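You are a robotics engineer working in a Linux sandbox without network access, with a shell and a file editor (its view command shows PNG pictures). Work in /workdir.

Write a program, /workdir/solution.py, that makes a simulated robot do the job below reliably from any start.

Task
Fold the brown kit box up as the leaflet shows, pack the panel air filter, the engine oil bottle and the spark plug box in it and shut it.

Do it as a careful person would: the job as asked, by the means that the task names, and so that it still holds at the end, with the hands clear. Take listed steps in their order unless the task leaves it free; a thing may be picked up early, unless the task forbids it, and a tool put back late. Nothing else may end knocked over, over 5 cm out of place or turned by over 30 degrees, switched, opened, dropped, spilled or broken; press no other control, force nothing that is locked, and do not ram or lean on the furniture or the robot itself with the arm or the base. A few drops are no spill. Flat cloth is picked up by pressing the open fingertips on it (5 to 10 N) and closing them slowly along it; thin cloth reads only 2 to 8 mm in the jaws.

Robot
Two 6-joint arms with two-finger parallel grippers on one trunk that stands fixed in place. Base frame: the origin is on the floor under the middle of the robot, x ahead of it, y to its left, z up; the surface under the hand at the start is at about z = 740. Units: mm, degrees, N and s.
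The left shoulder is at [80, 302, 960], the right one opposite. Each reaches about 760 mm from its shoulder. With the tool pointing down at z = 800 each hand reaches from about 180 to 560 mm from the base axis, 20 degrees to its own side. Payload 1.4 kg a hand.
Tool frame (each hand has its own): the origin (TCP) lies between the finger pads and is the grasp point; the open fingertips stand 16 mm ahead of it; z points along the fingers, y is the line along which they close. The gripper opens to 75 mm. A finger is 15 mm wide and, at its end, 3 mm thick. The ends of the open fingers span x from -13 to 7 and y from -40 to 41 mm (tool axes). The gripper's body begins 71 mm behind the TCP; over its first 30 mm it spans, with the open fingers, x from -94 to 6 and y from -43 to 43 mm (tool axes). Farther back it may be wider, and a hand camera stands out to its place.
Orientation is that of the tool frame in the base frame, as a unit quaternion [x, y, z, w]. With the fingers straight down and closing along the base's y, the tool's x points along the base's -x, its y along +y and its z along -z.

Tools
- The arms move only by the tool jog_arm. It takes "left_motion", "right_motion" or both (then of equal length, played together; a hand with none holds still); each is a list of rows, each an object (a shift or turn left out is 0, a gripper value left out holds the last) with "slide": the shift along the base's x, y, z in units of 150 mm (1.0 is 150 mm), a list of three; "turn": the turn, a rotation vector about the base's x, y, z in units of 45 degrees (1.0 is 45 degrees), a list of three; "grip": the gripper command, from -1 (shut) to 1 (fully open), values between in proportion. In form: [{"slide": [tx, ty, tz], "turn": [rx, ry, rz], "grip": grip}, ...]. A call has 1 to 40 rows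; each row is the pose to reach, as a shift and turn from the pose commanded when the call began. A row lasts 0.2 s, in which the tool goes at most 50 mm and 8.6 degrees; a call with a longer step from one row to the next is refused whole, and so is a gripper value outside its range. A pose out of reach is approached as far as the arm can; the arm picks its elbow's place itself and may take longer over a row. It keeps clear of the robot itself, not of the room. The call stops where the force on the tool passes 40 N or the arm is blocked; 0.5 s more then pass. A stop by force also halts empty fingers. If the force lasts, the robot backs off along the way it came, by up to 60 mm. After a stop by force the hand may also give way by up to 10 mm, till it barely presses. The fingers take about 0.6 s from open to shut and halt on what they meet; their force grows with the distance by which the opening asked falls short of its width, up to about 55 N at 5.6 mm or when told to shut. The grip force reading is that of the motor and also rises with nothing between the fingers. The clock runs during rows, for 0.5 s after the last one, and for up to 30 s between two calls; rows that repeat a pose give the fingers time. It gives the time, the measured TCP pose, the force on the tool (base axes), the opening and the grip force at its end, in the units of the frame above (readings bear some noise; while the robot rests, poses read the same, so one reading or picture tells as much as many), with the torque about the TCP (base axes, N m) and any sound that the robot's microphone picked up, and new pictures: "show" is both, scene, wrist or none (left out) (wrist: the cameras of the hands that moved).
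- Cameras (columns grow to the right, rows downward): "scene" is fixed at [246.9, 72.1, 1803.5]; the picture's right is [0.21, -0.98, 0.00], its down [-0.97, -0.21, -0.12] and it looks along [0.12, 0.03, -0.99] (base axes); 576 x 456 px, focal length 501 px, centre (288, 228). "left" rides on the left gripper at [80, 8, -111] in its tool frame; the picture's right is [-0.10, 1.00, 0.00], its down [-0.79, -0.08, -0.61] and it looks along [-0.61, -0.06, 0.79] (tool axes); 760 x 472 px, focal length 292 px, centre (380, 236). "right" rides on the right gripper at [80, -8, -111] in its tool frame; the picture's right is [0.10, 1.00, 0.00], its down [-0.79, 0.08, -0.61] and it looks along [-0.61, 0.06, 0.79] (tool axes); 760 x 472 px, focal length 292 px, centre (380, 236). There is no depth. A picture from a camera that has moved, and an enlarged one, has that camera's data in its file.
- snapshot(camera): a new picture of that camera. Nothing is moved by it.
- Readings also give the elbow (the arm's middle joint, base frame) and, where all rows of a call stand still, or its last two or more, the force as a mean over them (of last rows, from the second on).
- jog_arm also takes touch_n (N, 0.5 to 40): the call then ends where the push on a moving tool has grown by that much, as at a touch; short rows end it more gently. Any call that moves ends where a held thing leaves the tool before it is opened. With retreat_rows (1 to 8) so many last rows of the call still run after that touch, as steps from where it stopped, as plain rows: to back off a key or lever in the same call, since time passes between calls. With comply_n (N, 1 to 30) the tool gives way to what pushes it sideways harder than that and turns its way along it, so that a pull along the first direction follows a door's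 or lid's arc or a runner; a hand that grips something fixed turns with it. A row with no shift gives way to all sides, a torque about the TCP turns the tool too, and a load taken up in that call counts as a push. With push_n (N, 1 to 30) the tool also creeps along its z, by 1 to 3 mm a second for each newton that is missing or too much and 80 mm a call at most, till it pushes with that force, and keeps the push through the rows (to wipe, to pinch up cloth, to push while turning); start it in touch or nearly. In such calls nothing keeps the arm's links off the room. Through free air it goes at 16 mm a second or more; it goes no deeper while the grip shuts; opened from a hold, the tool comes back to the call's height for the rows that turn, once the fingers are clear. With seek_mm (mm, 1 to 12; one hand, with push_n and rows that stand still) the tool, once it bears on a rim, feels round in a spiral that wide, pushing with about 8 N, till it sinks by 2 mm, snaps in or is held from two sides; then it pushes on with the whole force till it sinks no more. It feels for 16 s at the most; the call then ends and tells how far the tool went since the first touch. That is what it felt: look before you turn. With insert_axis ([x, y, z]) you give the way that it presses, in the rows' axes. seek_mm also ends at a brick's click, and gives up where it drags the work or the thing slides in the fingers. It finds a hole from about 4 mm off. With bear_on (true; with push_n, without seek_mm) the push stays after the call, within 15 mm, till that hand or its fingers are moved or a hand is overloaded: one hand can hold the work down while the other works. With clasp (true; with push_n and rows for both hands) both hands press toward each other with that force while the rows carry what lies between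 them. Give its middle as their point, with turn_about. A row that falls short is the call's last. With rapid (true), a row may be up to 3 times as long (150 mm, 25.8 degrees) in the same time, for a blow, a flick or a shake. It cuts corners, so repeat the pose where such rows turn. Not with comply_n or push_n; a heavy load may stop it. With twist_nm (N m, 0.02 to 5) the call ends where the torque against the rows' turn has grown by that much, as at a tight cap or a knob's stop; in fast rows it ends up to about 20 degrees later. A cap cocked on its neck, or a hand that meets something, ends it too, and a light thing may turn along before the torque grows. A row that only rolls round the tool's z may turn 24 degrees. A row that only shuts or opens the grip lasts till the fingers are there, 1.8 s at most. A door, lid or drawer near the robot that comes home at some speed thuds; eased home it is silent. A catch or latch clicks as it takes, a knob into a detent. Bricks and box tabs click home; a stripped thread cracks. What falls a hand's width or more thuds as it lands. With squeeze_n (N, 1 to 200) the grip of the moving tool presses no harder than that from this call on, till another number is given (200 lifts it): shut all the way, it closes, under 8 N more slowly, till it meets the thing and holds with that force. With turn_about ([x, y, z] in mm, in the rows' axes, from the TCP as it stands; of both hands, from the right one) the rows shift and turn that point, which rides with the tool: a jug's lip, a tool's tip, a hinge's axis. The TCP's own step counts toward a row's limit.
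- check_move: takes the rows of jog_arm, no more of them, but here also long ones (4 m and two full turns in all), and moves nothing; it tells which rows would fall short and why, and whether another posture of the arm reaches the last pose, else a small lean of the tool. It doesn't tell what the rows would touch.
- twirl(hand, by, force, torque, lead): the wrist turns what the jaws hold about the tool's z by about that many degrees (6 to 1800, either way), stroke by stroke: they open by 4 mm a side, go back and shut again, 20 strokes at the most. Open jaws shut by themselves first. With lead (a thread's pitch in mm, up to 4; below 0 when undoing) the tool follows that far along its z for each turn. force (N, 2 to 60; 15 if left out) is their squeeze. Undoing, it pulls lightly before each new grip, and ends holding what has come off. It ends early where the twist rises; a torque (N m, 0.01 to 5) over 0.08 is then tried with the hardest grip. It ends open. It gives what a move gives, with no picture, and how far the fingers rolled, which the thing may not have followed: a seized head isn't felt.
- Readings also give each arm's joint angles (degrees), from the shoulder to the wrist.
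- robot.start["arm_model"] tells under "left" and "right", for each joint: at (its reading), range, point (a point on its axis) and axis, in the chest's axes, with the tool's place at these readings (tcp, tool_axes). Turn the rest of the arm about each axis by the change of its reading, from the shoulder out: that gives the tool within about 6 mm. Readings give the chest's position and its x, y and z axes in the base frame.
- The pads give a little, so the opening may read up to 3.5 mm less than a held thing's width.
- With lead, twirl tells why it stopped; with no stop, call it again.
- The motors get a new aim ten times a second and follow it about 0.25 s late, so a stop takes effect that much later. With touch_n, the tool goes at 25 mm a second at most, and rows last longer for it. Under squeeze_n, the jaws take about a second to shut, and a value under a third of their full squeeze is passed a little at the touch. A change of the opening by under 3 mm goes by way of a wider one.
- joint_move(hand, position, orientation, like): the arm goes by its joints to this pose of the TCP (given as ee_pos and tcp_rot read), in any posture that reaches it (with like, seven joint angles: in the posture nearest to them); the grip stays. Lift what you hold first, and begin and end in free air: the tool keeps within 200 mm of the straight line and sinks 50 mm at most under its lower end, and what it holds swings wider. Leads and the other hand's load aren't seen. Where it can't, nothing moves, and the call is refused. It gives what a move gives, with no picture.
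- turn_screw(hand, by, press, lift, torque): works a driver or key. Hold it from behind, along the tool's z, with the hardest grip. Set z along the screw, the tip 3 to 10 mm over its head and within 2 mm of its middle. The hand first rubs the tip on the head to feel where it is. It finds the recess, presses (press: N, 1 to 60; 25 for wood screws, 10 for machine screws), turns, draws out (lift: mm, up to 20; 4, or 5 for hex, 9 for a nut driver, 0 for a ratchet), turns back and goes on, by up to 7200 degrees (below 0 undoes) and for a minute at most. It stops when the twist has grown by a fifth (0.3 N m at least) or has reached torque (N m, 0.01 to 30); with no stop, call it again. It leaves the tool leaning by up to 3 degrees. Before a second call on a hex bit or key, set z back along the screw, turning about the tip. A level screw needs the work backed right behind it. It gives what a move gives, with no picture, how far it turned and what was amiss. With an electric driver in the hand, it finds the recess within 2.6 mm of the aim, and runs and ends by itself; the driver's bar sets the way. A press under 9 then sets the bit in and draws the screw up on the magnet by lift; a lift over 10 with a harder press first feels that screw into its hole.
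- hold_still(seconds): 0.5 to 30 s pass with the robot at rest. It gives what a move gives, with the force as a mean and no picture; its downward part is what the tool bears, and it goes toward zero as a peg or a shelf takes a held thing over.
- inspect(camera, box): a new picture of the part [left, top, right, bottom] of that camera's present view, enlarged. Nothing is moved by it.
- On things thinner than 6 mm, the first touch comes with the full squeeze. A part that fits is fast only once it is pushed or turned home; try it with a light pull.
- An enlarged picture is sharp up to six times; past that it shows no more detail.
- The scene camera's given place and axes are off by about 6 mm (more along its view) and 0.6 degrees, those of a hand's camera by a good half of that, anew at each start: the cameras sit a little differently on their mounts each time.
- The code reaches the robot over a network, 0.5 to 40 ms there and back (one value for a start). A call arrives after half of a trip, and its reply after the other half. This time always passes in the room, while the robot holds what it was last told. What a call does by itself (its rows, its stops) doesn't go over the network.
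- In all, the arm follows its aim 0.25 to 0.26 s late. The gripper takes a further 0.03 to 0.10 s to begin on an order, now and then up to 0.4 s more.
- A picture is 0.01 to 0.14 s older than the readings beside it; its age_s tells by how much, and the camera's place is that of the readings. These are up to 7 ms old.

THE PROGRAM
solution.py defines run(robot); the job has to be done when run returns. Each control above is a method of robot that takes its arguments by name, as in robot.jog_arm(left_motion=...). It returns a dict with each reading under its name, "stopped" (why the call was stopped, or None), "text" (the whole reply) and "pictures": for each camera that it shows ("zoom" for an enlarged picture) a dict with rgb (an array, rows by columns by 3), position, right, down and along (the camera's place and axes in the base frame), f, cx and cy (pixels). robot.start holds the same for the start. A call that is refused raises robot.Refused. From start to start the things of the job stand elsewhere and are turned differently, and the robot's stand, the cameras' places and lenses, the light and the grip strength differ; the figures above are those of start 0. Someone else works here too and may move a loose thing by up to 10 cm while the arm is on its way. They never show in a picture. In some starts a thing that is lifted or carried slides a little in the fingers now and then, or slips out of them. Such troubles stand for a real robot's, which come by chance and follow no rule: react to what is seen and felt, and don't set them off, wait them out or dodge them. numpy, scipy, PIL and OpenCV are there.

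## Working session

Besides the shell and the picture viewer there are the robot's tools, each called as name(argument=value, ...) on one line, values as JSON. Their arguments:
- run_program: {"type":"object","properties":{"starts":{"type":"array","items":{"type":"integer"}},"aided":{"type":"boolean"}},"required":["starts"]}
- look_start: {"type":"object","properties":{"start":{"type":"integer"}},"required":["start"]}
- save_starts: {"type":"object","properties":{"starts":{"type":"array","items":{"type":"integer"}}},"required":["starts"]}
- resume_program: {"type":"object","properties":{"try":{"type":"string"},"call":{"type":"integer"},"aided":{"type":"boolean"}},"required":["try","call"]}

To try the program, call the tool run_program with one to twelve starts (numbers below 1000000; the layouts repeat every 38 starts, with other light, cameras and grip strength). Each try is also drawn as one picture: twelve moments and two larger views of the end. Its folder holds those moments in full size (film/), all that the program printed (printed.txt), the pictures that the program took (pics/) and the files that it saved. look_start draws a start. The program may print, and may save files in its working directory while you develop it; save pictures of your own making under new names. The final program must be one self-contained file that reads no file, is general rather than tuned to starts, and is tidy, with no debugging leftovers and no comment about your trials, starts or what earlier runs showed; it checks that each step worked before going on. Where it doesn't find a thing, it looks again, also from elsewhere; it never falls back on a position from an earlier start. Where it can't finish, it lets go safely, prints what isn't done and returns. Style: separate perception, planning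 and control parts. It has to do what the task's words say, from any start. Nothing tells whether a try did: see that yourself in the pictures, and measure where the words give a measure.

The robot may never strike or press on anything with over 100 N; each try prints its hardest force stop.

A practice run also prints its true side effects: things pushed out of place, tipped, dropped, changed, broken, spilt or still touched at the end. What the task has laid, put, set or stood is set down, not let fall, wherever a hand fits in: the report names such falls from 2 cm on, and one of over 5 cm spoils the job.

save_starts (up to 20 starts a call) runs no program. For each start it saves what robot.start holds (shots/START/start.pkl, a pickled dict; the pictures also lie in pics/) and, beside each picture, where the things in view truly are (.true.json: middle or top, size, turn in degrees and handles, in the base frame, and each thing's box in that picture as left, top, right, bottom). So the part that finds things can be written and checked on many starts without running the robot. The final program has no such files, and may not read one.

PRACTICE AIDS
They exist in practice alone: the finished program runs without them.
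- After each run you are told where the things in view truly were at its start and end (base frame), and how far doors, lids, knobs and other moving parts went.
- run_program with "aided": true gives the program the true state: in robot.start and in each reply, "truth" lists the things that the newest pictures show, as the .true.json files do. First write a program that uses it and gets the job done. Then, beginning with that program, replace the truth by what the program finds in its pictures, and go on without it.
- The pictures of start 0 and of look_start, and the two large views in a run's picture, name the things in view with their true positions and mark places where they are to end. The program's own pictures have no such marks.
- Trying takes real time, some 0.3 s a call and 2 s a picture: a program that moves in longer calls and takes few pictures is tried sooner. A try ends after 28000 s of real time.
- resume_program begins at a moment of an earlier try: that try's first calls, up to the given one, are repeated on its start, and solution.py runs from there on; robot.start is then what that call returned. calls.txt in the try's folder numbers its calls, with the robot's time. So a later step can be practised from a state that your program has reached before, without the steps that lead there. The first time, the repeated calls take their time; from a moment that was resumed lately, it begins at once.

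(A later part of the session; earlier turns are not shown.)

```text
truly, at the end (base frame, mm): brown kit box middle [436.0, 5.0, 741.0], turned -89.0 degrees; engine oil bottle middle [439.0, -38.0, 755.0], turned 2.0 degrees; spark plug box middle [437.0, 5.0, 755.0], turned 1.0 degrees; brown kit box left wall top middle [433.0, 95.0, 799.0], turned to 93.2 degrees (shut 90.0, open 0.0); brown kit box left front ear middle [398.0, 94.0, 771.0], turned to 89.5 degrees (shut 90.0, open 0.0); brown kit box right front ear middle [402.0, -86.0, 771.0], turned to 89.5 degrees (shut 90.0, open 0.0); brown kit box right wall top middle [438.0, -85.0, 799.0], turned to 92.8 degrees (shut 90.0, open 0.0); brown kit box left outer wall middle [433.0, 99.0, 771.0], turned to 89.5 degrees (shut 90.0, open 0.0); brown kit box left inner wall middle [433.0, 92.0, 771.0], turned to 86.1 degrees (shut 90.0, open 0.0); brown kit box left lid wing middle [436.0, 88.0, 776.0], turned to 88.9 degrees (shut 90.0, open 0.0); brown kit box right outer wall middle [438.0, -88.0, 771.0], turned to 89.5 degrees (shut 90.0, open 0.0); brown kit box right inner wall middle [438.0, -81.0, 771.0], turned to 86.5 degrees (shut 90.0, open 0.0); brown kit box right lid wing middle [440.0, -77.0, 776.0], turned to 88.9 degrees (shut 90.0, open 0.0)
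truly, parts that move: brown kit box left back ear turns from 90 (shut) to 0 (open) degrees: 0 at the start, -4 to 170 on the way, 89.5 at the end; brown kit box back wall turns from 90 (shut) to 0 (open) degrees: -0 at the start, -0 to 138.9 on the way, 88.9 at the end; brown kit box left lid wing turns from 90 (shut) to 0 (open) degrees: 0 at the start, -0.8 to 92.1 on the way, 88.9 at the end; brown kit box lid turns from 90 (shut) to 0 (open) degrees: -0 at the start, -26.4 to 93.5 on the way, 93.4 at the end; brown kit box left outer wall turns from 90 (shut) to 0 (open) degrees: -0 at the start, -0 to 90.8 on the way, 89.5 at the end; brown kit box left wall top turns from 90 (shut) to 0 (open) degrees: 0 at the start, 0 to 94.6 on the way, 93.2 at the end; brown kit box tuck flap turns from 90 (shut) to 0 (open) degrees: -0 at the start, -1.2 to 107.4 on the way, 85.7 at the end; brown kit box left inner wall turns from 90 (shut) to 0 (open) degrees: 0 at the start, -0.1 to 107.6 on the way, 86.1 at the end
The box is folded, packed and shut.

start 60080: the program ran to its end; ended at 715 s after 562 calls; force stops 0; side effects: none; picture: runs/142_start60080/film.png
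truly, at the start (base frame, mm): brown kit box middle [366.0, 91.0, 741.0], turned 28.0 degrees; panel air filter middle [530.0, 383.0, 750.0], turned -56.0 degrees; brown kit box inside top [364.0, 95.0, 743.0], turned 28.0 degrees; engine oil bottle middle [328.0, -378.0, 752.0], turned -23.0 degrees; spark plug box middle [439.0, 325.0, 752.0], turned 126.0 degrees; brown kit box left front ear middle [305.0, -40.0, 741.0], turned to -0.0 degrees (shut 90.0, open 0.0); brown kit box left wall top middle [230.0, 17.0, 741.0], turned to -0.0 degrees (shut 90.0, open 0.0); brown kit box left outer wall middle [258.0, 33.0, 741.0], turned to -0.0 degrees (shut 90.0, open 0.0); brown kit box left inner wall middle [202.0, 2.0, 741.0], turned to -0.0 degrees (shut 90.0, open 0.0); brown kit box front wall middle [408.0, 14.0, 741.0], turned to 0.0 degrees (shut 90.0, open 0.0); brown kit box left back ear middle [222.0, 112.0, 741.0], turned to 0.0 degrees (shut 90.0, open 0.0); brown kit box back wall middle [324.0, 169.0, 741.0], turned to -0.0 degrees (shut 90.0, open 0.0); brown kit box tuck flap middle [243.0, 317.0, 741.0], turned to -0.0 degrees (shut 90.0, open 0.0); brown kit box left lid wing middle [191.0, 196.0, 741.0], turned to 0.0 degrees (shut 90.0, open 0.0); brown kit box right front ear middle [509.0, 70.0, 741.0], turned to -0.0 degrees (shut 90.0, open 0.0); brown kit box right outer wall middle [473.0, 149.0, 741.0], turned to -0.0 degrees (shut 90.0, open 0.0)
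truly, at the end (base frame, mm): brown kit box middle [427.0, 2.0, 741.0], turned -91.0 degrees; panel air filter middle [430.0, 46.0, 753.0], turned 0.0 degrees; brown kit box inside top [431.0, 2.0, 743.0], turned -91.0 degrees; engine oil bottle middle [574.0, -337.0, 752.0], turned -2.0 degrees; spark plug box middle [411.0, 453.0, 752.0], turned -167.0 degrees; brown kit box left wall top middle [428.0, 92.0, 800.0], turned to 89.8 degrees (shut 90.0, open 0.0); brown kit box left lid wing middle [494.0, 105.0, 858.0], turned to 0.0 degrees (shut 90.0, open 0.0); brown kit box right lid wing middle [491.0, -102.0, 858.0], turned to 0.0 degrees (shut 90.0, open 0.0); brown kit box right wall top middle [425.0, -88.0, 799.0], turned to 92.9 degrees (shut 90.0, open 0.0); brown kit box right front ear middle [390.0, -87.0, 771.0], turned to 89.6 degrees (shut 90.0, open 0.0); brown kit box left outer wall middle [428.0, 96.0, 771.0], turned to 89.5 degrees (shut 90.0, open 0.0); brown kit box right outer wall middle [425.0, -91.0, 771.0], turned to 89.5 degrees (shut 90.0, open 0.0); brown kit box left inner wall middle [428.0, 89.0, 771.0], turned to 89.5 degrees (shut 90.0, open 0.0); brown kit box right inner wall middle [425.0, -84.0, 771.0], turned to 86.4 degrees (shut 90.0, open 0.0)
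truly, parts that move: brown kit box left front ear turns from 90 (shut) to 0 (open) degrees: -0 at the start, -18.3 to 172 on the way, 89.5 at the end; brown kit box left wall top turns from 90 (shut) to 0 (open) degrees: -0 at the start, -0 to 97.7 on the way, 89.8 at the end; brown kit box left outer wall turns from 90 (shut) to 0 (open) degrees: -0 at the start, -0 to 90.8 on the way, 89.5 at the end; brown kit box left inner wall turns from 90 (shut) to 0 (open) degrees: -0 at the start, -0 to 107.9 on the way, 89.5 at the end; brown kit box front wall turns from 90 (shut) to 0 (open) degrees: 0 at the start, 0 to 142.9 on the way, 85.8 at the end; brown kit box left back ear turns from 90 (shut) to 0 (open) degrees: 0 at the start, -4.1 to 172 on the way, 89.5 at the end; brown kit box back wall turns from 90 (shut) to 0 (open) degrees: -0 at the start, -0 to 139 on the way, 87.2 at the end; brown kit box tuck flap turns from 90 (shut) to 0 (open) degrees: -0 at the start, -1.2 to 6.7 on the way, -1 at the end
Trying to pack the engine oil bottle: the engine oil bottle has moved
Trying to pack the engine oil bottle: the engine oil bottle has moved
Trying to pack the engine oil bottle: the engine oil bottle has moved
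Trying to pack the engine oil bottle: the engine oil bottle has moved
Trying to pack the engine oil bottle: the engine oil bottle has moved
Trying to pack the engine oil bottle: the engine oil bottle has moved
Trying to pack the engine oil bottle: the engine oil bottle has moved
Trying to pack the engine oil bottle: the engine oil bottle has moved
Trying to pack the engine oil bottle: the engine oil bottle has moved
Stopped: could not pack the engine oil bottle. Not done: packing the engine oil bottle, packing the spark plug box, shutting the lid.

start 60119: the program ran to its end; ended at 696 s after 515 calls; force stops 0; side effects: none; picture: runs/142_start60119/film.png
truly, at the start (base frame, mm): brown kit box middle [272.0, 66.0, 741.0], turned -81.0 degrees; panel air filter middle [427.0, 298.0, 750.0], turned -12.0 degrees; brown kit box inside top [276.0, 66.0, 743.0], turned -81.0 degrees; engine oil bottle middle [490.0, -231.0, 752.0], turned 171.0 degrees; spark plug box middle [324.0, 475.0, 752.0], turned 63.0 degrees; brown kit box right outer wall middle [292.0, -55.0, 741.0], turned to -0.0 degrees (shut 90.0, open 0.0); brown kit box right wall top middle [297.0, -87.0, 741.0], turned to 0.0 degrees (shut 90.0, open 0.0); brown kit box right front ear middle [206.0, -63.0, 741.0], turned to -0.0 degrees (shut 90.0, open 0.0); brown kit box right inner wall middle [303.0, -119.0, 741.0], turned to 0.0 degrees (shut 90.0, open 0.0); brown kit box right back ear middle [377.0, -35.0, 741.0], turned to 0.0 degrees (shut 90.0, open 0.0); brown kit box left inner wall middle [242.0, 250.0, 741.0], turned to 0.0 degrees (shut 90.0, open 0.0); brown kit box front wall middle [186.0, 51.0, 741.0], turned to 0.0 degrees (shut 90.0, open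 0.0); brown kit box left back ear middle [339.0, 194.0, 741.0], turned to 0.0 degrees (shut 90.0, open 0.0); brown kit box left wall top middle [247.0, 218.0, 741.0], turned to 0.0 degrees (shut 90.0, open 0.0); brown kit box back wall middle [359.0, 80.0, 741.0], turned to -0.0 degrees (shut 90.0, open 0.0); brown kit box left lid wing middle [429.0, 196.0, 741.0], turned to 0.0 degrees (shut 90.0, open 0.0)
truly, at the end (base frame, mm): brown kit box middle [433.0, -4.0, 741.0], turned -88.0 degrees; engine oil bottle middle [438.0, -53.0, 755.0], turned -174.0 degrees; spark plug box middle [433.0, -5.0, 755.0], turned 2.0 degrees; brown kit box right front ear middle [401.0, -95.0, 771.0], turned to 89.5 degrees (shut 90.0, open 0.0); brown kit box right wall top middle [437.0, -94.0, 799.0], turned to 93.3 degrees (shut 90.0, open 0.0); brown kit box left wall top middle [430.0, 86.0, 800.0], turned to 88.0 degrees (shut 90.0, open 0.0); brown kit box left front ear middle [394.0, 85.0, 771.0], turned to 89.5 degrees (shut 90.0, open 0.0); brown kit box right outer wall middle [437.0, -97.0, 771.0], turned to 89.5 degrees (shut 90.0, open 0.0); brown kit box left outer wall middle [430.0, 90.0, 771.0], turned to 89.5 degrees (shut 90.0, open 0.0); brown kit box right inner wall middle [437.0, -90.0, 771.0], turned to 86.0 degrees (shut 90.0, open 0.0); brown kit box left inner wall middle [430.0, 83.0, 771.0], turned to 91.3 degrees (shut 90.0, open 0.0); brown kit box right lid wing middle [439.0, -86.0, 776.0], turned to 88.9 degrees (shut 90.0, open 0.0); brown kit box left lid wing middle [433.0, 79.0, 776.0], turned to 88.9 degrees (shut 90.0, open 0.0)
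truly, parts that move: brown kit box right outer wall turns from 90 (shut) to 0 (open) degrees: -0 at the start, -0 to 90.7 on the way, 89.5 at the end; brown kit box right wall top turns from 90 (shut) to 0 (open) degrees: 0 at the start, 0 to 95.6 on the way, 93.3 at the end; brown kit box right front ear turns from 90 (shut) to 0 (open) degrees: -0 at the start, -13.7 to 172 on the way, 89.5 at the end; brown kit box right inner wall turns from 90 (shut) to 0 (open) degrees: 0 at the start, 0 to 110.8 on the way, 86 at the end; brown kit box right back ear turns from 90 (shut) to 0 (open) degrees: 0 at the start, -8 to 172 on the way, 89.5 at the end; brown kit box left inner wall turns from 90 (shut) to 0 (open) degrees: 0 at the start, 0 to 108 on the way, 91.3 at the end; brown kit box front wall turns from 90 (shut) to 0 (open) degrees: 0 at the start, 0 to 141.3 on the way, 84.8 at the end; brown kit box left back ear turns from 90 (shut) to 0 (open) degrees: 0 at the start, -5.2 to 171.1 on the way, 89.5 at the end
The box is folded, packed and shut.

start 60236: the program ran to its end; ended at 729 s after 526 calls; force stops 0; side effects: none; picture: runs/142_start60236/film.png
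truly, at the start (base frame, mm): brown kit box middle [499.0, -140.0, 741.0], turned 5.0 degrees; panel air filter middle [565.0, 255.0, 750.0], turned -141.0 degrees; brown kit box inside top [499.0, -137.0, 743.0], turned 5.0 degrees; engine oil bottle middle [361.0, -422.0, 752.0], turned -137.0 degrees; spark plug box middle [465.0, 367.0, 752.0], turned 167.0 degrees; brown kit box left lid wing middle [381.0, 26.0, 741.0], turned to 0.0 degrees (shut 90.0, open 0.0); brown kit box left inner wall middle [313.0, -156.0, 741.0], turned to -0.0 degrees (shut 90.0, open 0.0); brown kit box left wall top middle [345.0, -154.0, 741.0], turned to -0.0 degrees (shut 90.0, open 0.0); brown kit box left back ear middle [376.0, -64.0, 741.0], turned to 0.0 degrees (shut 90.0, open 0.0); brown kit box tuck flap middle [477.0, 116.0, 741.0], turned to -0.0 degrees (shut 90.0, open 0.0); brown kit box left outer wall middle [377.0, -151.0, 741.0], turned to -0.0 degrees (shut 90.0, open 0.0); brown kit box lid middle [484.0, 33.0, 741.0], turned to -0.0 degrees (shut 90.0, open 0.0); brown kit box left front ear middle [391.0, -237.0, 741.0], turned to -0.0 degrees (shut 90.0, open 0.0); brown kit box back wall middle [491.0, -53.0, 741.0], turned to -0.0 degrees (shut 90.0, open 0.0); brown kit box front wall middle [506.0, -228.0, 741.0], turned to 0.0 degrees (shut 90.0, open 0.0); brown kit box right lid wing middle [587.0, 43.0, 741.0], turned to 0.0 degrees (shut 90.0, open 0.0)
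truly, at the end (base frame, mm): brown kit box middle [426.0, 2.0, 741.0], turned -87.0 degrees; engine oil bottle middle [429.0, -45.0, 755.0], turned -176.0 degrees; spark plug box middle [428.0, 3.0, 755.0], turned -177.0 degrees; brown kit box left wall top middle [420.0, 92.0, 800.0], turned to 86.2 degrees (shut 90.0, open 0.0); brown kit box right front ear middle [395.0, -90.0, 772.0], turned to 89.5 degrees (shut 90.0, open 0.0); brown kit box left front ear middle [385.0, 90.0, 772.0], turned to 89.5 degrees (shut 90.0, open 0.0); brown kit box right wall top middle [431.0, -88.0, 799.0], turned to 92.2 degrees (shut 90.0, open 0.0); brown kit box left outer wall middle [420.0, 96.0, 771.0], turned to 89.5 degrees (shut 90.0, open 0.0); brown kit box right outer wall middle [431.0, -91.0, 771.0], turned to 89.5 degrees (shut 90.0, open 0.0); brown kit box left inner wall middle [421.0, 88.0, 771.0], turned to 93.1 degrees (shut 90.0, open 0.0); brown kit box left lid wing middle [424.0, 85.0, 776.0], turned to 88.9 degrees (shut 90.0, open 0.0); brown kit box right inner wall middle [431.0, -84.0, 771.0], turned to 87.1 degrees (shut 90.0, open 0.0); brown kit box right lid wing middle [433.0, -80.0, 776.0], turned to 88.9 degrees (shut 90.0, open 0.0)
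truly, parts that move: brown kit box left lid wing turns from 90 (shut) to 0 (open) degrees: 0 at the start, -0.5 to 89.9 on the way, 88.9 at the end; brown kit box left inner wall turns from 90 (shut) to 0 (open) degrees: -0 at the start, -0 to 112.2 on the way, 93.1 at the end; brown kit box left wall top turns from 90 (shut) to 0 (open) degrees: -0 at the start, -0 to 90.5 on the way, 86.2 at the end; brown kit box left back ear turns from 90 (shut) to 0 (open) degrees: 0 at the start, -3.5 to 167.9 on the way, 89.5 at the end; brown kit box tuck flap turns from 90 (shut) to 0 (open) degrees: -0 at the start, -1.3 to 105.4 on the way, 85 at the end; brown kit box left outer wall turns from 90 (shut) to 0 (open) degrees: -0 at the start, -0 to 90.7 on the way, 89.5 at the end; brown kit box lid turns from 90 (shut) to 0 (open) degrees: -0 at the start, -27 to 94.1 on the way, 94.1 at the end; brown kit box left front ear turns from 90 (shut) to 0 (open) degrees: -0 at the start, -9.8 to 172 on the way, 89.5 at the end
The box is folded, packed and shut.

start 60275: the program ran to its end; ended at 722 s after 517 calls; force stops 4, the hardest at 50 N; side effects: none; picture: runs/142_start60275/film.png
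truly, at the start (base frame, mm): brown kit box middle [501.0, -46.0, 741.0], turned 132.0 degrees; panel air filter middle [500.0, 211.0, 750.0], turned -121.0 degrees; brown kit box inside top [498.0, -49.0, 743.0], turned 132.0 degrees; engine oil bottle middle [520.0, -410.0, 752.0], turned 129.0 degrees; spark plug box middle [371.0, 252.0, 752.0], turned -92.0 degrees; brown kit box right inner wall middle [376.0, 92.0, 741.0], turned to 0.0 degrees (shut 90.0, open 0.0); brown kit box right wall top middle [397.0, 69.0, 741.0], turned to 0.0 degrees (shut 90.0, open 0.0); brown kit box right outer wall middle [419.0, 45.0, 741.0], turned to -0.0 degrees (shut 90.0, open 0.0); brown kit box right back ear middle [359.0, -18.0, 741.0], turned to 0.0 degrees (shut 90.0, open 0.0); brown kit box tuck flap middle [311.0, -219.0, 741.0], turned to -0.0 degrees (shut 90.0, open 0.0); brown kit box right lid wing middle [302.0, -88.0, 741.0], turned to 0.0 degrees (shut 90.0, open 0.0); brown kit box lid middle [372.0, -163.0, 741.0], turned to -0.0 degrees (shut 90.0, open 0.0); brown kit box right front ear middle [487.0, 98.0, 741.0], turned to -0.0 degrees (shut 90.0, open 0.0); brown kit box back wall middle [436.0, -105.0, 741.0], turned to -0.0 degrees (shut 90.0, open 0.0); brown kit box left lid wing middle [441.0, -241.0, 741.0], turned to 0.0 degrees (shut 90.0, open 0.0); brown kit box left back ear middle [515.0, -190.0, 741.0], turned to 0.0 degrees (shut 90.0, open 0.0)
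truly, at the end (base frame, mm): brown kit box middle [437.0, 4.0, 741.0], turned -90.0 degrees; engine oil bottle middle [440.0, -45.0, 755.0], turned -176.0 degrees; spark plug box middle [440.0, 3.0, 755.0], turned 0.0 degrees; brown kit box left wall top middle [436.0, 94.0, 800.0], turned to 87.4 degrees (shut 90.0, open 0.0); brown kit box left front ear middle [401.0, 94.0, 772.0], turned to 89.5 degrees (shut 90.0, open 0.0); brown kit box right wall top middle [437.0, -86.0, 799.0], turned to 92.8 degrees (shut 90.0, open 0.0); brown kit box right front ear middle [401.0, -86.0, 772.0], turned to 89.5 degrees (shut 90.0, open 0.0); brown kit box left outer wall middle [436.0, 97.0, 771.0], turned to 89.5 degrees (shut 90.0, open 0.0); brown kit box right outer wall middle [437.0, -90.0, 771.0], turned to 89.5 degrees (shut 90.0, open 0.0); brown kit box left inner wall middle [436.0, 90.0, 771.0], turned to 91.9 degrees (shut 90.0, open 0.0); brown kit box left lid wing middle [440.0, 86.0, 776.0], turned to 88.9 degrees (shut 90.0, open 0.0); brown kit box right inner wall middle [437.0, -82.0, 771.0], turned to 86.5 degrees (shut 90.0, open 0.0); brown kit box right lid wing middle [440.0, -78.0, 776.0], turned to 88.9 degrees (shut 90.0, open 0.0)
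truly, parts that move: brown kit box right inner wall turns from 90 (shut) to 0 (open) degrees: 0 at the start, 0 to 109.8 on the way, 86.5 at the end; brown kit box right wall top turns from 90 (shut) to 0 (open) degrees: 0 at the start, 0 to 97.6 on the way, 92.8 at the end; brown kit box right outer wall turns from 90 (shut) to 0 (open) degrees: -0 at the start, -0 to 90.7 on the way, 89.5 at the end; brown kit box right back ear turns from 90 (shut) to 0 (open) degrees: 0 at the start, -5.2 to 172 on the way, 89.5 at the end; brown kit box tuck flap turns from 90 (shut) to 0 (open) degrees: -0 at the start, -1.2 to 106.2 on the way, 84.5 at the end; brown kit box right lid wing turns from 90 (shut) to 0 (open) degrees: 0 at the start, -0.2 to 94.4 on the way, 88.9 at the end; brown kit box lid turns from 90 (shut) to 0 (open) degrees: -0 at the start, -26.4 to 94.6 on the way, 94.5 at the end; brown kit box right front ear turns from 90 (shut) to 0 (open) degrees: -0 at the start, -10.5 to 172 on the way, 89.5 at the end
The box is folded, packed and shut.

start 60392: the program ran to its end; ended at 750 s after 552 calls; force stops 0; side effects: none; picture: runs/142_start60392/film.png
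truly, at the start (base frame, mm): brown kit box middle [417.0, 90.0, 741.0], turned -85.0 degrees; panel air filter middle [695.0, 277.0, 750.0], turned -67.0 degrees; brown kit box inside top [421.0, 91.0, 743.0], turned -85.0 degrees; engine oil bottle middle [597.0, -287.0, 752.0], turned -4.0 degrees; spark plug box middle [433.0, 381.0, 752.0], turned 5.0 degrees; brown kit box right front ear middle [342.0, -33.0, 741.0], turned to -0.0 degrees (shut 90.0, open 0.0); brown kit box front wall middle [330.0, 82.0, 741.0], turned to 0.0 degrees (shut 90.0, open 0.0); brown kit box left front ear middle [320.0, 198.0, 741.0], turned to -0.0 degrees (shut 90.0, open 0.0); brown kit box right outer wall middle [429.0, -31.0, 741.0], turned to -0.0 degrees (shut 90.0, open 0.0); brown kit box right wall top middle [432.0, -64.0, 741.0], turned to 0.0 degrees (shut 90.0, open 0.0); brown kit box right inner wall middle [435.0, -95.0, 741.0], turned to 0.0 degrees (shut 90.0, open 0.0); brown kit box left wall top middle [403.0, 245.0, 741.0], turned to 0.0 degrees (shut 90.0, open 0.0); brown kit box left inner wall middle [400.0, 276.0, 741.0], turned to 0.0 degrees (shut 90.0, open 0.0); brown kit box left outer wall middle [406.0, 212.0, 741.0], turned to -0.0 degrees (shut 90.0, open 0.0); brown kit box left back ear middle [493.0, 214.0, 741.0], turned to 0.0 degrees (shut 90.0, open 0.0); brown kit box right back ear middle [514.0, -17.0, 741.0], turned to 0.0 degrees (shut 90.0, open 0.0)
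truly, at the end (base frame, mm): brown kit box middle [428.0, 8.0, 741.0], turned -89.0 degrees; engine oil bottle middle [429.0, -42.0, 755.0], turned 3.0 degrees; spark plug box middle [427.0, 5.0, 755.0], turned 1.0 degrees; brown kit box left wall top middle [425.0, 98.0, 799.0], turned to 92.1 degrees (shut 90.0, open 0.0); brown kit box left front ear middle [390.0, 97.0, 771.0], turned to 89.5 degrees (shut 90.0, open 0.0); brown kit box right wall top middle [430.0, -82.0, 799.0], turned to 93.4 degrees (shut 90.0, open 0.0); brown kit box right front ear middle [395.0, -83.0, 771.0], turned to 89.5 degrees (shut 90.0, open 0.0); brown kit box left outer wall middle [425.0, 101.0, 771.0], turned to 89.5 degrees (shut 90.0, open 0.0); brown kit box left inner wall middle [426.0, 94.0, 771.0], turned to 87.2 degrees (shut 90.0, open 0.0); brown kit box left lid wing middle [429.0, 90.0, 776.0], turned to 88.9 degrees (shut 90.0, open 0.0); brown kit box right outer wall middle [430.0, -86.0, 771.0], turned to 89.5 degrees (shut 90.0, open 0.0); brown kit box right inner wall middle [430.0, -79.0, 771.0], turned to 85.9 degrees (shut 90.0, open 0.0); brown kit box right lid wing middle [433.0, -74.0, 776.0], turned to 88.9 degrees (shut 90.0, open 0.0)
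truly, parts that move: brown kit box right front ear turns from 90 (shut) to 0 (open) degrees: -0 at the start, -13.9 to 172 on the way, 89.5 at the end; brown kit box front wall turns from 90 (shut) to 0 (open) degrees: 0 at the start, 0 to 141.4 on the way, 84.8 at the end; brown kit box left front ear turns from 90 (shut) to 0 (open) degrees: -0 at the start, -13.9 to 172 on the way, 89.5 at the end; brown kit box right outer wall turns from 90 (shut) to 0 (open) degrees: -0 at the start, -0 to 90.7 on the way, 89.5 at the end; brown kit box right wall top turns from 90 (shut) to 0 (open) degrees: 0 at the start, -0.1 to 93.6 on the way, 93.4 at the end; brown kit box right inner wall turns from 90 (shut) to 0 (open) degrees: 0 at the start, 0 to 111.9 on the way, 85.9 at the end; brown kit box left wall top turns from 90 (shut) to 0 (open) degrees: 0 at the start, 0 to 96.4 on the way, 92.1 at the end; brown kit box left inner wall turns from 90 (shut) to 0 (open) degrees: 0 at the start, 0 to 111.3 on the way, 87.2 at the end
Trying to move the spark plug box aside: the spark plug box has moved
Trying to move the engine oil bottle aside: the engine oil bottle has moved
The box is folded, packed and shut.

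start 60431: the program ran to its end; ended at 693 s after 496 calls; force stops 1, the hardest at 40 N; side effects: none; picture: runs/142_start60431/film.png
truly, at the start (base frame, mm): brown kit box middle [412.0, -45.0, 741.0], turned -153.0 degrees; panel air filter middle [569.0, 317.0, 750.0], turned 44.0 degrees; brown kit box inside top [414.0, -49.0, 743.0], turned -153.0 degrees; engine oil bottle middle [465.0, -371.0, 752.0], turned 47.0 degrees; spark plug box middle [305.0, 175.0, 752.0], turned 24.0 degrees; brown kit box front wall middle [372.0, 33.0, 741.0], turned to 0.0 degrees (shut 90.0, open 0.0); brown kit box right front ear middle [269.0, -20.0, 741.0], turned to -0.0 degrees (shut 90.0, open 0.0); brown kit box left front ear middle [476.0, 85.0, 741.0], turned to -0.0 degrees (shut 90.0, open 0.0); brown kit box right wall top middle [274.0, -115.0, 741.0], turned to 0.0 degrees (shut 90.0, open 0.0); brown kit box right back ear middle [348.0, -175.0, 741.0], turned to 0.0 degrees (shut 90.0, open 0.0); brown kit box right outer wall middle [303.0, -101.0, 741.0], turned to -0.0 degrees (shut 90.0, open 0.0); brown kit box right inner wall middle [246.0, -130.0, 741.0], turned to 0.0 degrees (shut 90.0, open 0.0); brown kit box right lid wing middle [400.0, -248.0, 741.0], turned to 0.0 degrees (shut 90.0, open 0.0); brown kit box left outer wall middle [521.0, 11.0, 741.0], turned to -0.0 degrees (shut 90.0, open 0.0); brown kit box back wall middle [452.0, -124.0, 741.0], turned to -0.0 degrees (shut 90.0, open 0.0); brown kit box left wall top middle [550.0, 25.0, 741.0], turned to 0.0 degrees (shut 90.0, open 0.0)
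truly, at the end (base frame, mm): brown kit box middle [431.0, -3.0, 741.0], turned -89.0 degrees; engine oil bottle middle [434.0, -51.0, 755.0], turned 2.0 degrees; spark plug box middle [432.0, -3.0, 755.0], turned -1.0 degrees; brown kit box right wall top middle [432.0, -93.0, 799.0], turned to 92.6 degrees (shut 90.0, open 0.0); brown kit box right front ear middle [396.0, -93.0, 771.0], turned to 89.5 degrees (shut 90.0, open 0.0); brown kit box left wall top middle [430.0, 87.0, 799.0], turned to 92.0 degrees (shut 90.0, open 0.0); brown kit box left front ear middle [394.0, 87.0, 771.0], turned to 89.5 degrees (shut 90.0, open 0.0); brown kit box right outer wall middle [432.0, -96.0, 771.0], turned to 89.5 degrees (shut 90.0, open 0.0); brown kit box left outer wall middle [430.0, 91.0, 771.0], turned to 89.5 degrees (shut 90.0, open 0.0); brown kit box right inner wall middle [432.0, -89.0, 771.0], turned to 86.7 degrees (shut 90.0, open 0.0); brown kit box left inner wall middle [430.0, 84.0, 771.0], turned to 87.3 degrees (shut 90.0, open 0.0); brown kit box right lid wing middle [435.0, -85.0, 776.0], turned to 88.9 degrees (shut 90.0, open 0.0); brown kit box left lid wing middle [433.0, 80.0, 776.0], turned to 88.9 degrees (shut 90.0, open 0.0)
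truly, parts that move: brown kit box front wall turns from 90 (shut) to 0 (open) degrees: 0 at the start, 0 to 141.1 on the way, 84.7 at the end; brown kit box right front ear turns from 90 (shut) to 0 (open) degrees: -0 at the start, -13.1 to 172 on the way, 89.5 at the end; brown kit box left front ear turns from 90 (shut) to 0 (open) degrees: -0 at the start, -13.1 to 172 on the way, 89.5 at the end; brown kit box right wall top turns from 90 (shut) to 0 (open) degrees: 0 at the start, 0 to 94.2 on the way, 92.6 at the end; brown kit box right back ear turns from 90 (shut) to 0 (open) degrees: 0 at the start, -6.2 to 170.6 on the way, 89.5 at the end; brown kit box right outer wall turns from 90 (shut) to 0 (open) degrees: -0 at the start, -0 to 90.7 on the way, 89.5 at the end; brown kit box right inner wall turns from 90 (shut) to 0 (open) degrees: 0 at the start, 0 to 112 on the way, 86.7 at the end; brown kit box right lid wing turns from 90 (shut) to 0 (open) degrees: 0 at the start, -0.2 to 93.5 on the way, 88.9 at the end
Trying to pry the front wall off the table: stopped in row 2 (right hand): the force on the tool passed its limit at 40 N (the readings are from after the stop); the commanded pose is now the measured one
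The box is folded, packed and shut.
```

```bash
cd /workdir && for d in runs/142_start*; do echo "${d#runs/142_start}: $(cut -c1-130 $d/printed.txt | tr '\n' ';')"; done
```

```text
51100: The box is folded, packed and shut.;
60002: The box is folded, packed and shut.;
60041: The box is folded, packed and shut.;
60080: Trying to pack the engine oil bottle: the engine oil bottle has moved;Trying to pack the engine oil bottle: the engine oil bottle has moved;Trying to pack the engine oil bottle: the engine oil bottle has moved;Trying to pack the engine oil bottle: the engine oil bottle has moved;Trying to pack the engine oil bottle: the engine oil bottle has moved;Trying to pack the engine oil bottle: the engine oil bottle has moved;Trying to pack the engine oil bottle: the engine oil bottle has moved;Trying to pack the engine oil bottle: the engine oil bottle has moved;Trying to pack the engine oil bottle: the engine oil bottle has moved;Stopped: could not pack the engine oil bottle. Not done: packing the engine oil bottle, packing the spark plug box, shutting the l;
60119: The box is folded, packed and shut.;
60236: The box is folded, packed and shut.;
60275: The box is folded, packed and shut.;
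60314: The box is folded, packed and shut.;
60392: Trying to move the spark plug box aside: the spark plug box has moved;Trying to move the engine oil bottle aside: the engine oil bottle has moved;The box is folded, packed and shut.;
60431: Trying to pry the front wall off the table: stopped in row 2 (right hand): the force on the tool passed its limit at 40 N (the rea;The box is folded, packed and shut.;
61367: The box is folded, packed and shut.;
61406: Trying to move the spark plug box aside: stopped in row 2 (left hand): the held thing left the tool; the commanded pose is now the;Trying to move the panel air filter aside: the left hand missed the panel air filter;Trying to move the engine oil bottle aside: stopped in row 3 (right hand): the held thing left the tool; the commanded pose is now;The box is folded, packed and shut.;
```

```bash
cd /workdir; cat runs/142_start60080/printed.txt; ls runs/142_start60080/pics | tail -40; tail -30 runs/142_start60080/calls.txt | cut -c1-200
```

```text
Trying to pack the engine oil bottle: the engine oil bottle has moved
Trying to pack the engine oil bottle: the engine oil bottle has moved
Trying to pack the engine oil bottle: the engine oil bottle has moved
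Trying to pack the engine oil bottle: the engine oil bottle has moved
Trying to pack the engine oil bottle: the engine oil bottle has moved
Trying to pack the engine oil bottle: the engine oil bottle has moved
Trying to pack the engine oil bottle: the engine oil bottle has moved
Trying to pack the engine oil bottle: the engine oil bottle has moved
Trying to pack the engine oil bottle: the engine oil bottle has moved
Stopped: could not pack the engine oil bottle. Not done: packing the engine oil bottle, packing the spark plug box, shutting the lid.
570_zoom.json
570_zoom.png
571_zoom.json
571_zoom.png
575_right.json
575_right.png
581_zoom.json
581_zoom.png
582_zoom.json
582_zoom.png
583_zoom.json
583_zoom.png
584_zoom.json
584_zoom.png
585_zoom.json
585_zoom.png
589_right.json
589_right.png
595_zoom.json
595_zoom.png
596_zoom.json
596_zoom.png
597_zoom.json
597_zoom.png
598_zoom.json
598_zoom.png
599_zoom.json
599_zoom.png
604_right.json
604_right.png
610_zoom.json
610_zoom.png
611_zoom.json
611_zoom.png
612_zoom.json
612_zoom.png
613_zoom.json
613_zoom.png
614_zoom.json
614_zoom.png
533 688.3 s inspect
534 688.3 s inspect
535 690.1 s joint_move
536 692.3 s jog_arm
537 693.0 s jog_arm
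538 693.0 s snapshot
539 694.2 s jog_arm
540 695.5 s jog_arm
541 697.2 s jog_arm
542 698.7 s joint_move
543 700.4 s jog_arm
544 700.4 s inspect
545 700.5 s inspect
546 700.6 s inspect
547 701.6 s inspect
548 701.7 s inspect
549 703.5 s joint_move
550 705.6 s jog_arm
551 706.4 s jog_arm
552 706.4 s snapshot
553 707.5 s jog_arm
554 708.8 s jog_arm
555 710.5 s jog_arm
556 712.0 s joint_move
557 713.9 s jog_arm
558 714.0 s inspect
559 714.0 s inspect
560 714.1 s inspect
561 715.1 s inspect
562 715.2 s inspect
```

```bash
cd /workdir; cat src/g_control.py
```

```text
# ======================================================================================================
# Control: moving the arms and looking
# ======================================================================================================

class Mishap(Exception):
    """A step could not go on as planned."""


class Arms:
    """Moves the soft arms along paths of aims, making up for their sag, their friction and the forces asked."""

    def __init__(self, robot):
        self.robot, self.reply, self.clicks = robot, robot.start, 0
        self.model, self.command, self.goal, self.lead = {}, {}, {}, {}
        for hand in HANDS:
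            self.model[hand] = ArmModel(hand, inv(self.reading(hand)) @ camera_pose(robot.start["pictures"][hand]))
            self.rebase(hand, 75)

    def reading(self, hand):
        return pose(Rotation.from_quat(self.reply[hand + "_tcp_rot"]).as_matrix(), self.reply[hand + "_ee_pos"])

    def joints(self, hand):
        q = inverse(hand, self.reading(hand))
        return np.delete(self.reply[hand + "_joint angles"], 2) if q is None else q

    def force(self, hand):
        return np.array(self.reply.get(hand + "_mean force", self.reply[hand + "_wrist_force"]))

    def opening(self, hand):
        return self.reply[hand + "_opening"]

    def where(self, hand):
        return self.model[hand].tool(self.joints(hand))

    def lag(self, hand):
        return apart(self.where(hand), self.goal[hand].T)[0]

    def rebase(self, hand, opening):
        """Starts afresh from where the arm has come to rest. A push that lasts stays part of its command."""
        q, push = self.joints(hand), -np.r_[self.force(hand), np.multiply(self.reply[hand + "_ft_torque"], 1000)]
        give = joint_torques(hand, q, push) * MOTOR_GIVE * (np.linalg.norm(push[:3]) > 7)
        self.command[hand], self.goal[hand] = forward(hand, q + give), Aim(self.where(hand), opening=opening)
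        self.lead[hand] = q, np.zeros(6)

    def recover(self):
        """A stop leaves both arms commanded to where they are."""
        for hand in HANDS:
            self.rebase(hand, self.goal[hand].opening)

    def at_rest(self, hand):
        return apart(self.goal[hand].T, REST[hand]).max() < 20

    def order(self, hand, aim):
        """The pose to command so that the tool gets to its aim."""
        q = self.model[hand].joints(aim.T)
        if q is None:
            raise Mishap(f"a place is out of the {hand} hand's reach")
        before, lead = self.lead[hand]
        lead = np.clip(lead + 2 * (q - before), -DEAD_BAND, DEAD_BAND)
        self.lead[hand] = q, lead
        return forward(hand, q + lead + joint_torques(hand, q, aim.wrench) * (MOTOR_GIVE + LINK_GIVE))

    def call(self, control, **arguments):
        try:
            self.reply = control(**arguments)
        except self.robot.Refused as refusal:
            raise Mishap(refusal) from refusal
        self.clicks += str(self.reply.get("heard")).count("click")
        return self.reply["stopped"]

    def swing(self, hand, T):
        """A long move through free air: by the joints, or in a straight line where the robot finds no such way."""
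        command, opening = self.order(hand, Aim(T)), self.goal[hand].opening
        if opening == 0 and self.opening(hand) > 1.5:
            raise Mishap(f"the {hand} hand has caught hold of something")
        try:
            stop = self.call(self.robot.joint_move, hand=hand, position=command[:3, 3].tolist(),
                             orientation=Rotation.from_matrix(command[:3, :3]).as_quat().tolist(),
                             like=np.insert(self.lead[hand][0], 2, 0).tolist())
        except Mishap:
            self.move({hand: T})
            return
        if stop:
            self.recover()
            raise Mishap(stop)
        self.command[hand], self.goal[hand] = command, Aim(T, opening=opening)

    def rest(self):
        for hand in HANDS:
            if not self.at_rest(hand):
                self.swing(hand, REST[hand])
            if self.goal[hand].opening > 0:
                self.grip(hand, 0)

    def move(self, paths, speed=150.0, settle=0, carrying=False):
        """Moves each hand through its aim or list of aims; the lists of two hands are played in step."""
        rows = self.interpolate(paths, min(speed / 5, 42))
        rows = {hand: aims + aims[-1:] * settle for hand, aims in rows.items()}
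        while all(rows.values()):
            done, stop = self.play({hand: aims[:40] for hand, aims in rows.items()})
            rows = {hand: aims[done:] for hand, aims in rows.items()}
            if stop:
                nearly_there = "out of reach" in stop and max(map(self.lag, rows)) < 8
                self.recover()
                if not nearly_there and (carrying or "left the tool" not in stop):
                    raise Mishap(stop)
                for hand, aims in rows.items():
                    aims[:0] = [self.goal[hand].toward(aim, t) for aim in aims[:1] for t in (0.25, 0.5, 0.75)]

    def interpolate(self, paths, step):
        rows = {hand: [self.goal[hand]] for hand in paths}
        for aims in zip(*(path if isinstance(path, list) else [path] for path in paths.values())):
            legs = [(done[-1], aim if isinstance(aim, Aim) else Aim(aim)) for done, aim in zip(rows.values(), aims)]
            count = max(start.rows_to(end, step) for start, end in legs)
            for done, (start, end) in zip(rows.values(), legs):
                done += [start.toward(end, (k + 1) / count) for k in range(count)]
        return {hand: done[1:] for hand, done in rows.items()}

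    def play(self, rows):
        """One call of jog_arm. Gives the number of rows done and why it stopped, if it did."""
        orders = {hand: [self.order(hand, aim) for aim in aims] for hand, aims in rows.items()}
        motions = {hand + "_motion": [{"slide": ((T - self.command[hand])[:3, 3] / 150).tolist(),
                                       "turn": (log_rot((T @ inv(self.command[hand]))[:3, :3]) * 4 / np.pi).tolist(),
                                       "grip": aim.opening / 37.5 - 1} for T, aim in zip(orders[hand], aims)]
                   for hand, aims in rows.items()}
        stop = self.call(self.robot.jog_arm, **motions)
        last_row = re.search(r"row (\d+)", stop or "")
        for hand, aims in rows.items():
            done = int(last_row[1]) if last_row else len(aims)
            self.command[hand], self.goal[hand] = orders[hand][done - 1], aims[done - 1]
        return done, stop or next((key for key in self.reply if "out of reach" in key), None)

    def grip(self, hand, opening, squeeze=200):
        """The row is repeated, since the fingers are sometimes late."""
        rows = [{"grip": opening / 37.5 - 1}] * 4
        stop = self.call(self.robot.jog_arm, squeeze_n=squeeze, **{hand + "_motion": rows})
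        self.goal[hand].opening = opening
        if stop:
            self.recover()

    def pinch(self, hand, what, squeeze=200, widths=(1.2, 16)):
        self.grip(hand, 0, squeeze)
        if self.opening(hand) > widths[1]:
            self.wait(1)
        if not widths[0] < self.opening(hand) < widths[1]:
            raise Mishap(f"the {hand} hand missed {what}")

    def wait(self, seconds):
        self.call(self.robot.hold_still, seconds=seconds)

    def feel_table(self, poses):
        """Lowers the fingertips from just above the given poses; tells how much higher than there the table is."""
        self.move({hand: raised(T, 3) for hand, T in poses.items()}, speed=40)
        free, levels = {hand: self.force(hand)[2] for hand in poses}, {}
        for depth in (2.5, 4.5, 7):
            feeling = [hand for hand in poses if hand not in levels]
            if feeling:
                self.move({hand: raised(poses[hand], -depth) for hand in feeling}, speed=20)
            for hand in feeling:
                push, height = self.force(hand)[2] - free[hand], self.where(hand)[2, 3] - poses[hand][2, 3]
                if push > 3.5 or height + depth > 1.8 or depth == 7:
                    levels[hand] = height + 0.08 * push
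        return levels

    def withdraw(self):
        """Lets go of whatever the hands hold and takes them back the way their fingers point, then up and away."""
        for hand in HANDS:
            if not self.at_rest(hand):
                for back, up in ((0, 0), (50, 10), (0, 90), (0, 100)):
                    T = raised(drawn_back(self.where(hand), back), up)
                    with contextlib.suppress(Mishap):
                        self.move({hand: Aim(T, opening=min(self.opening(hand) + 10, 75))}, speed=100, settle=1)
        with contextlib.suppress(Mishap):
            self.rest()


class World:
    """What is known of the box, the parts and the table, and the looks that keep it up to date."""
    CALIBRATION_VIEWS = ((15, 0, 0), (15, 0, 70), (15, 0, -70), (30, 50, 0), (30, -50, 30), (40, 0, 90), (40, 0, -90))

    def __init__(self, robot):
        self.robot, self.arms = robot, Arms(robot)
        self.lenses = {name: (data["f"], np.array([data["cx"], data["cy"]]))
                       for name, data in robot.start["pictures"].items()}
        self.scene = camera_pose(robot.start["pictures"]["scene"])
        self.box, self.folds, self.table, self.bench = None, dict.fromkeys(CREASES, 0.0), None, None
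        self.parts, self.brought = {}, set()  # the parts that lie outside the box, and those that were taken to it
        self.stroked, self.locked = set(), set()  # the side walls whose tabs were stroked down, and those that hold
        self.slides = collections.Counter()

    def camera(self, name):
        return self.scene if name == "scene" else self.arms.where(name) @ self.arms.model[name].mount

    def snapshot(self, name):
        return Picture(self.robot.snapshot(camera=name)["pictures"][name], self.camera(name))

    def zoom(self, name, points):
        """An enlarged picture that takes in the given points."""
        camera, (f, centre) = self.camera(name), self.lenses[name]
        seen = apply(inv(camera), points)
        pixels = seen[:, :2] / np.maximum(seen[:, 2:], 1) * f + centre
        low = np.clip(pixels.min(0) - 12, 0, 2 * centre - 40)
        high = np.clip(pixels.max(0) + 12, low + 40, 2 * centre)
        reply = self.robot.inspect(camera=name, box=np.r_[low, high].astype(int).tolist())
        return Picture(reply["pictures"]["zoom"], camera)

    def locate_blank(self):
        self.arms.rest()
        for name in CAMERAS:
            blank = search_blank(self.snapshot(name), range(0, 360, 4))
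            picture = self.zoom("scene", apply(blank, at_height(OUTLINE)))
            blank = fit_blank(picture, blank, (25, 12, 8, 4))
            if blank is not None:
                return blank, picture
        raise Mishap("the flat blank isn't seen")

    def calibrate(self):
        """Uses the flat blank as a gauge for the scene camera and both arms. Tells whether it was seen lying still."""
        self.box, picture = self.locate_blank()
        scene = fit_camera(picture, self.box, (6, 3), spread=(6, 6, 12, 0.6, 0.6, 0.6))
        self.scene = self.scene if scene is None else scene
        if not all(map(self.calibrate_arm, HANDS)):
            return False
        shift = -np.mean([model.x[:3] for model in self.arms.model.values()], axis=0) * [1, 1, 0]
        self.scene, gauge = pose(place=shift) @ self.scene, pose(place=shift) @ self.box
        for hand, model in self.arms.model.items():
            model.set(np.r_[model.x[:3] + shift, model.x[3:]])
            self.arms.rebase(hand, 0)
        self.box = self.locate_blank()[0]
        return apart(self.box, gauge).max() < 1.5

    def calibrate_arm(self, hand):
        """Tells whether the hand's camera saw the blank from enough sides."""
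        model, views = self.arms.model[hand], []
        for view in self.CALIBRATION_VIEWS + (None,):
            try:
                self.arms.swing(hand, viewing_pose(model, apply(self.box, [0, 40, 0]), *view) if view else REST[hand])
            except Mishap:
                continue
            self.arms.wait(0.7)
            picture = self.snapshot(hand)
            if not views:
                rough = search_blank(picture, yaw_of(self.box) + np.arange(-12, 13, 3))
                picture.camera = self.box @ inv(rough) @ picture.camera
            camera = fit_camera(picture, self.box, (40, 25, 12, 6, 3) if view else (6, 3))
            if camera is not None:
                views.append((self.arms.joints(hand), camera))
                model.learn(views)
        return len(views) >= 5

    def look(self, expected):
        """Clears the view and measures the box. Looks again, more widely, where it has moved or is badly seen."""
        self.arms.rest()
        for margin in (0, 40, 120, 40):
            corners = np.vstack(panel_corners(self.box, self.folds | expected) + panel_corners(self.box, self.folds))
            corners += margin * unit(corners - corners.mean(0)) * [1, 1, 0]
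            pictures = [self.zoom(name, corners) for name in CAMERAS]
            box, folds, seen = fit_box(pictures, self.table, self.box, self.folds, expected)
            if seen > 0.45:
                self.box, shift = box, apart(box, self.box)[0]
                if shift < 15:
                    self.folds |= {name: folds[name] for name in CREASES if name in expected or self.folds[name]}
                    return
        raise Mishap("the box isn't seen standing on the table")

    def note_on_table(self, part, pictures):
        """Notes where a part lies outside the box. Tells whether the pictures show that."""
        sightings = [seen for seen in (find_part(picture, part) for picture in pictures)
                     if seen and (abs(apply(inv(self.box), seen.pose[:3, 3])[:2]) > (95, 62)).any()]
        if part in self.parts and any(apart(seen.pose, self.parts[part].pose)[0] < 15 for seen in sightings):
            sightings.append(self.parts[part]._replace(misfit=3))
        if sightings:
            self.parts[part] = min(sightings, key=lambda seen: seen.misfit)
        return bool(sightings)

    def note_packed(self, part, cameras):
        """Strikes a part off the list if one of these cameras sees it in the box. Tells whether one does."""
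        around = apply(self.box, MOUTH.reshape(-1, 3) * (2, 2, 1))
        packed = part in self.brought and any(lies_in_box(self.zoom(name, around), part, self.box) for name in cameras)
        if packed:
            del self.parts[part]
        return packed

    def survey(self, parts):
        """Finds these parts: with the hands at rest, or else by taking their cameras round."""
        self.arms.rest()
        halves = [self.zoom("scene", at_height([(x, y * s) for x in (200, 800) for y in (-90, 620)], TABLE))
                  for s in (1, -1)]
        for part in parts:
            if not (self.note_on_table(part, halves) or self.note_packed(part, CAMERAS)):
                self.seek(part)

    def seek(self, part):
        """Looks for a part where it was last seen, in the box, and then all over the table."""
        places = [self.parts[part].pose[:2, 3].clip((300, -360), (700, 360))] if part in self.parts else []
        for x, y in places + [self.box[:2, 3]] + list(itertools.product((350, 620), (330, -330))):
            hand = HANDS[int(y < 0)]
            self.arms.grip(hand, 75)
            self.arms.swing(hand, viewing_pose(self.arms.model[hand], [x, y, TABLE], 5, distance=400))
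            found = self.note_on_table(part, [self.snapshot(hand)]) or self.note_packed(part, [hand, "scene"])
            self.arms.rest()
            if found:
                return
        raise Mishap(f"the {part.name} isn't seen")
```

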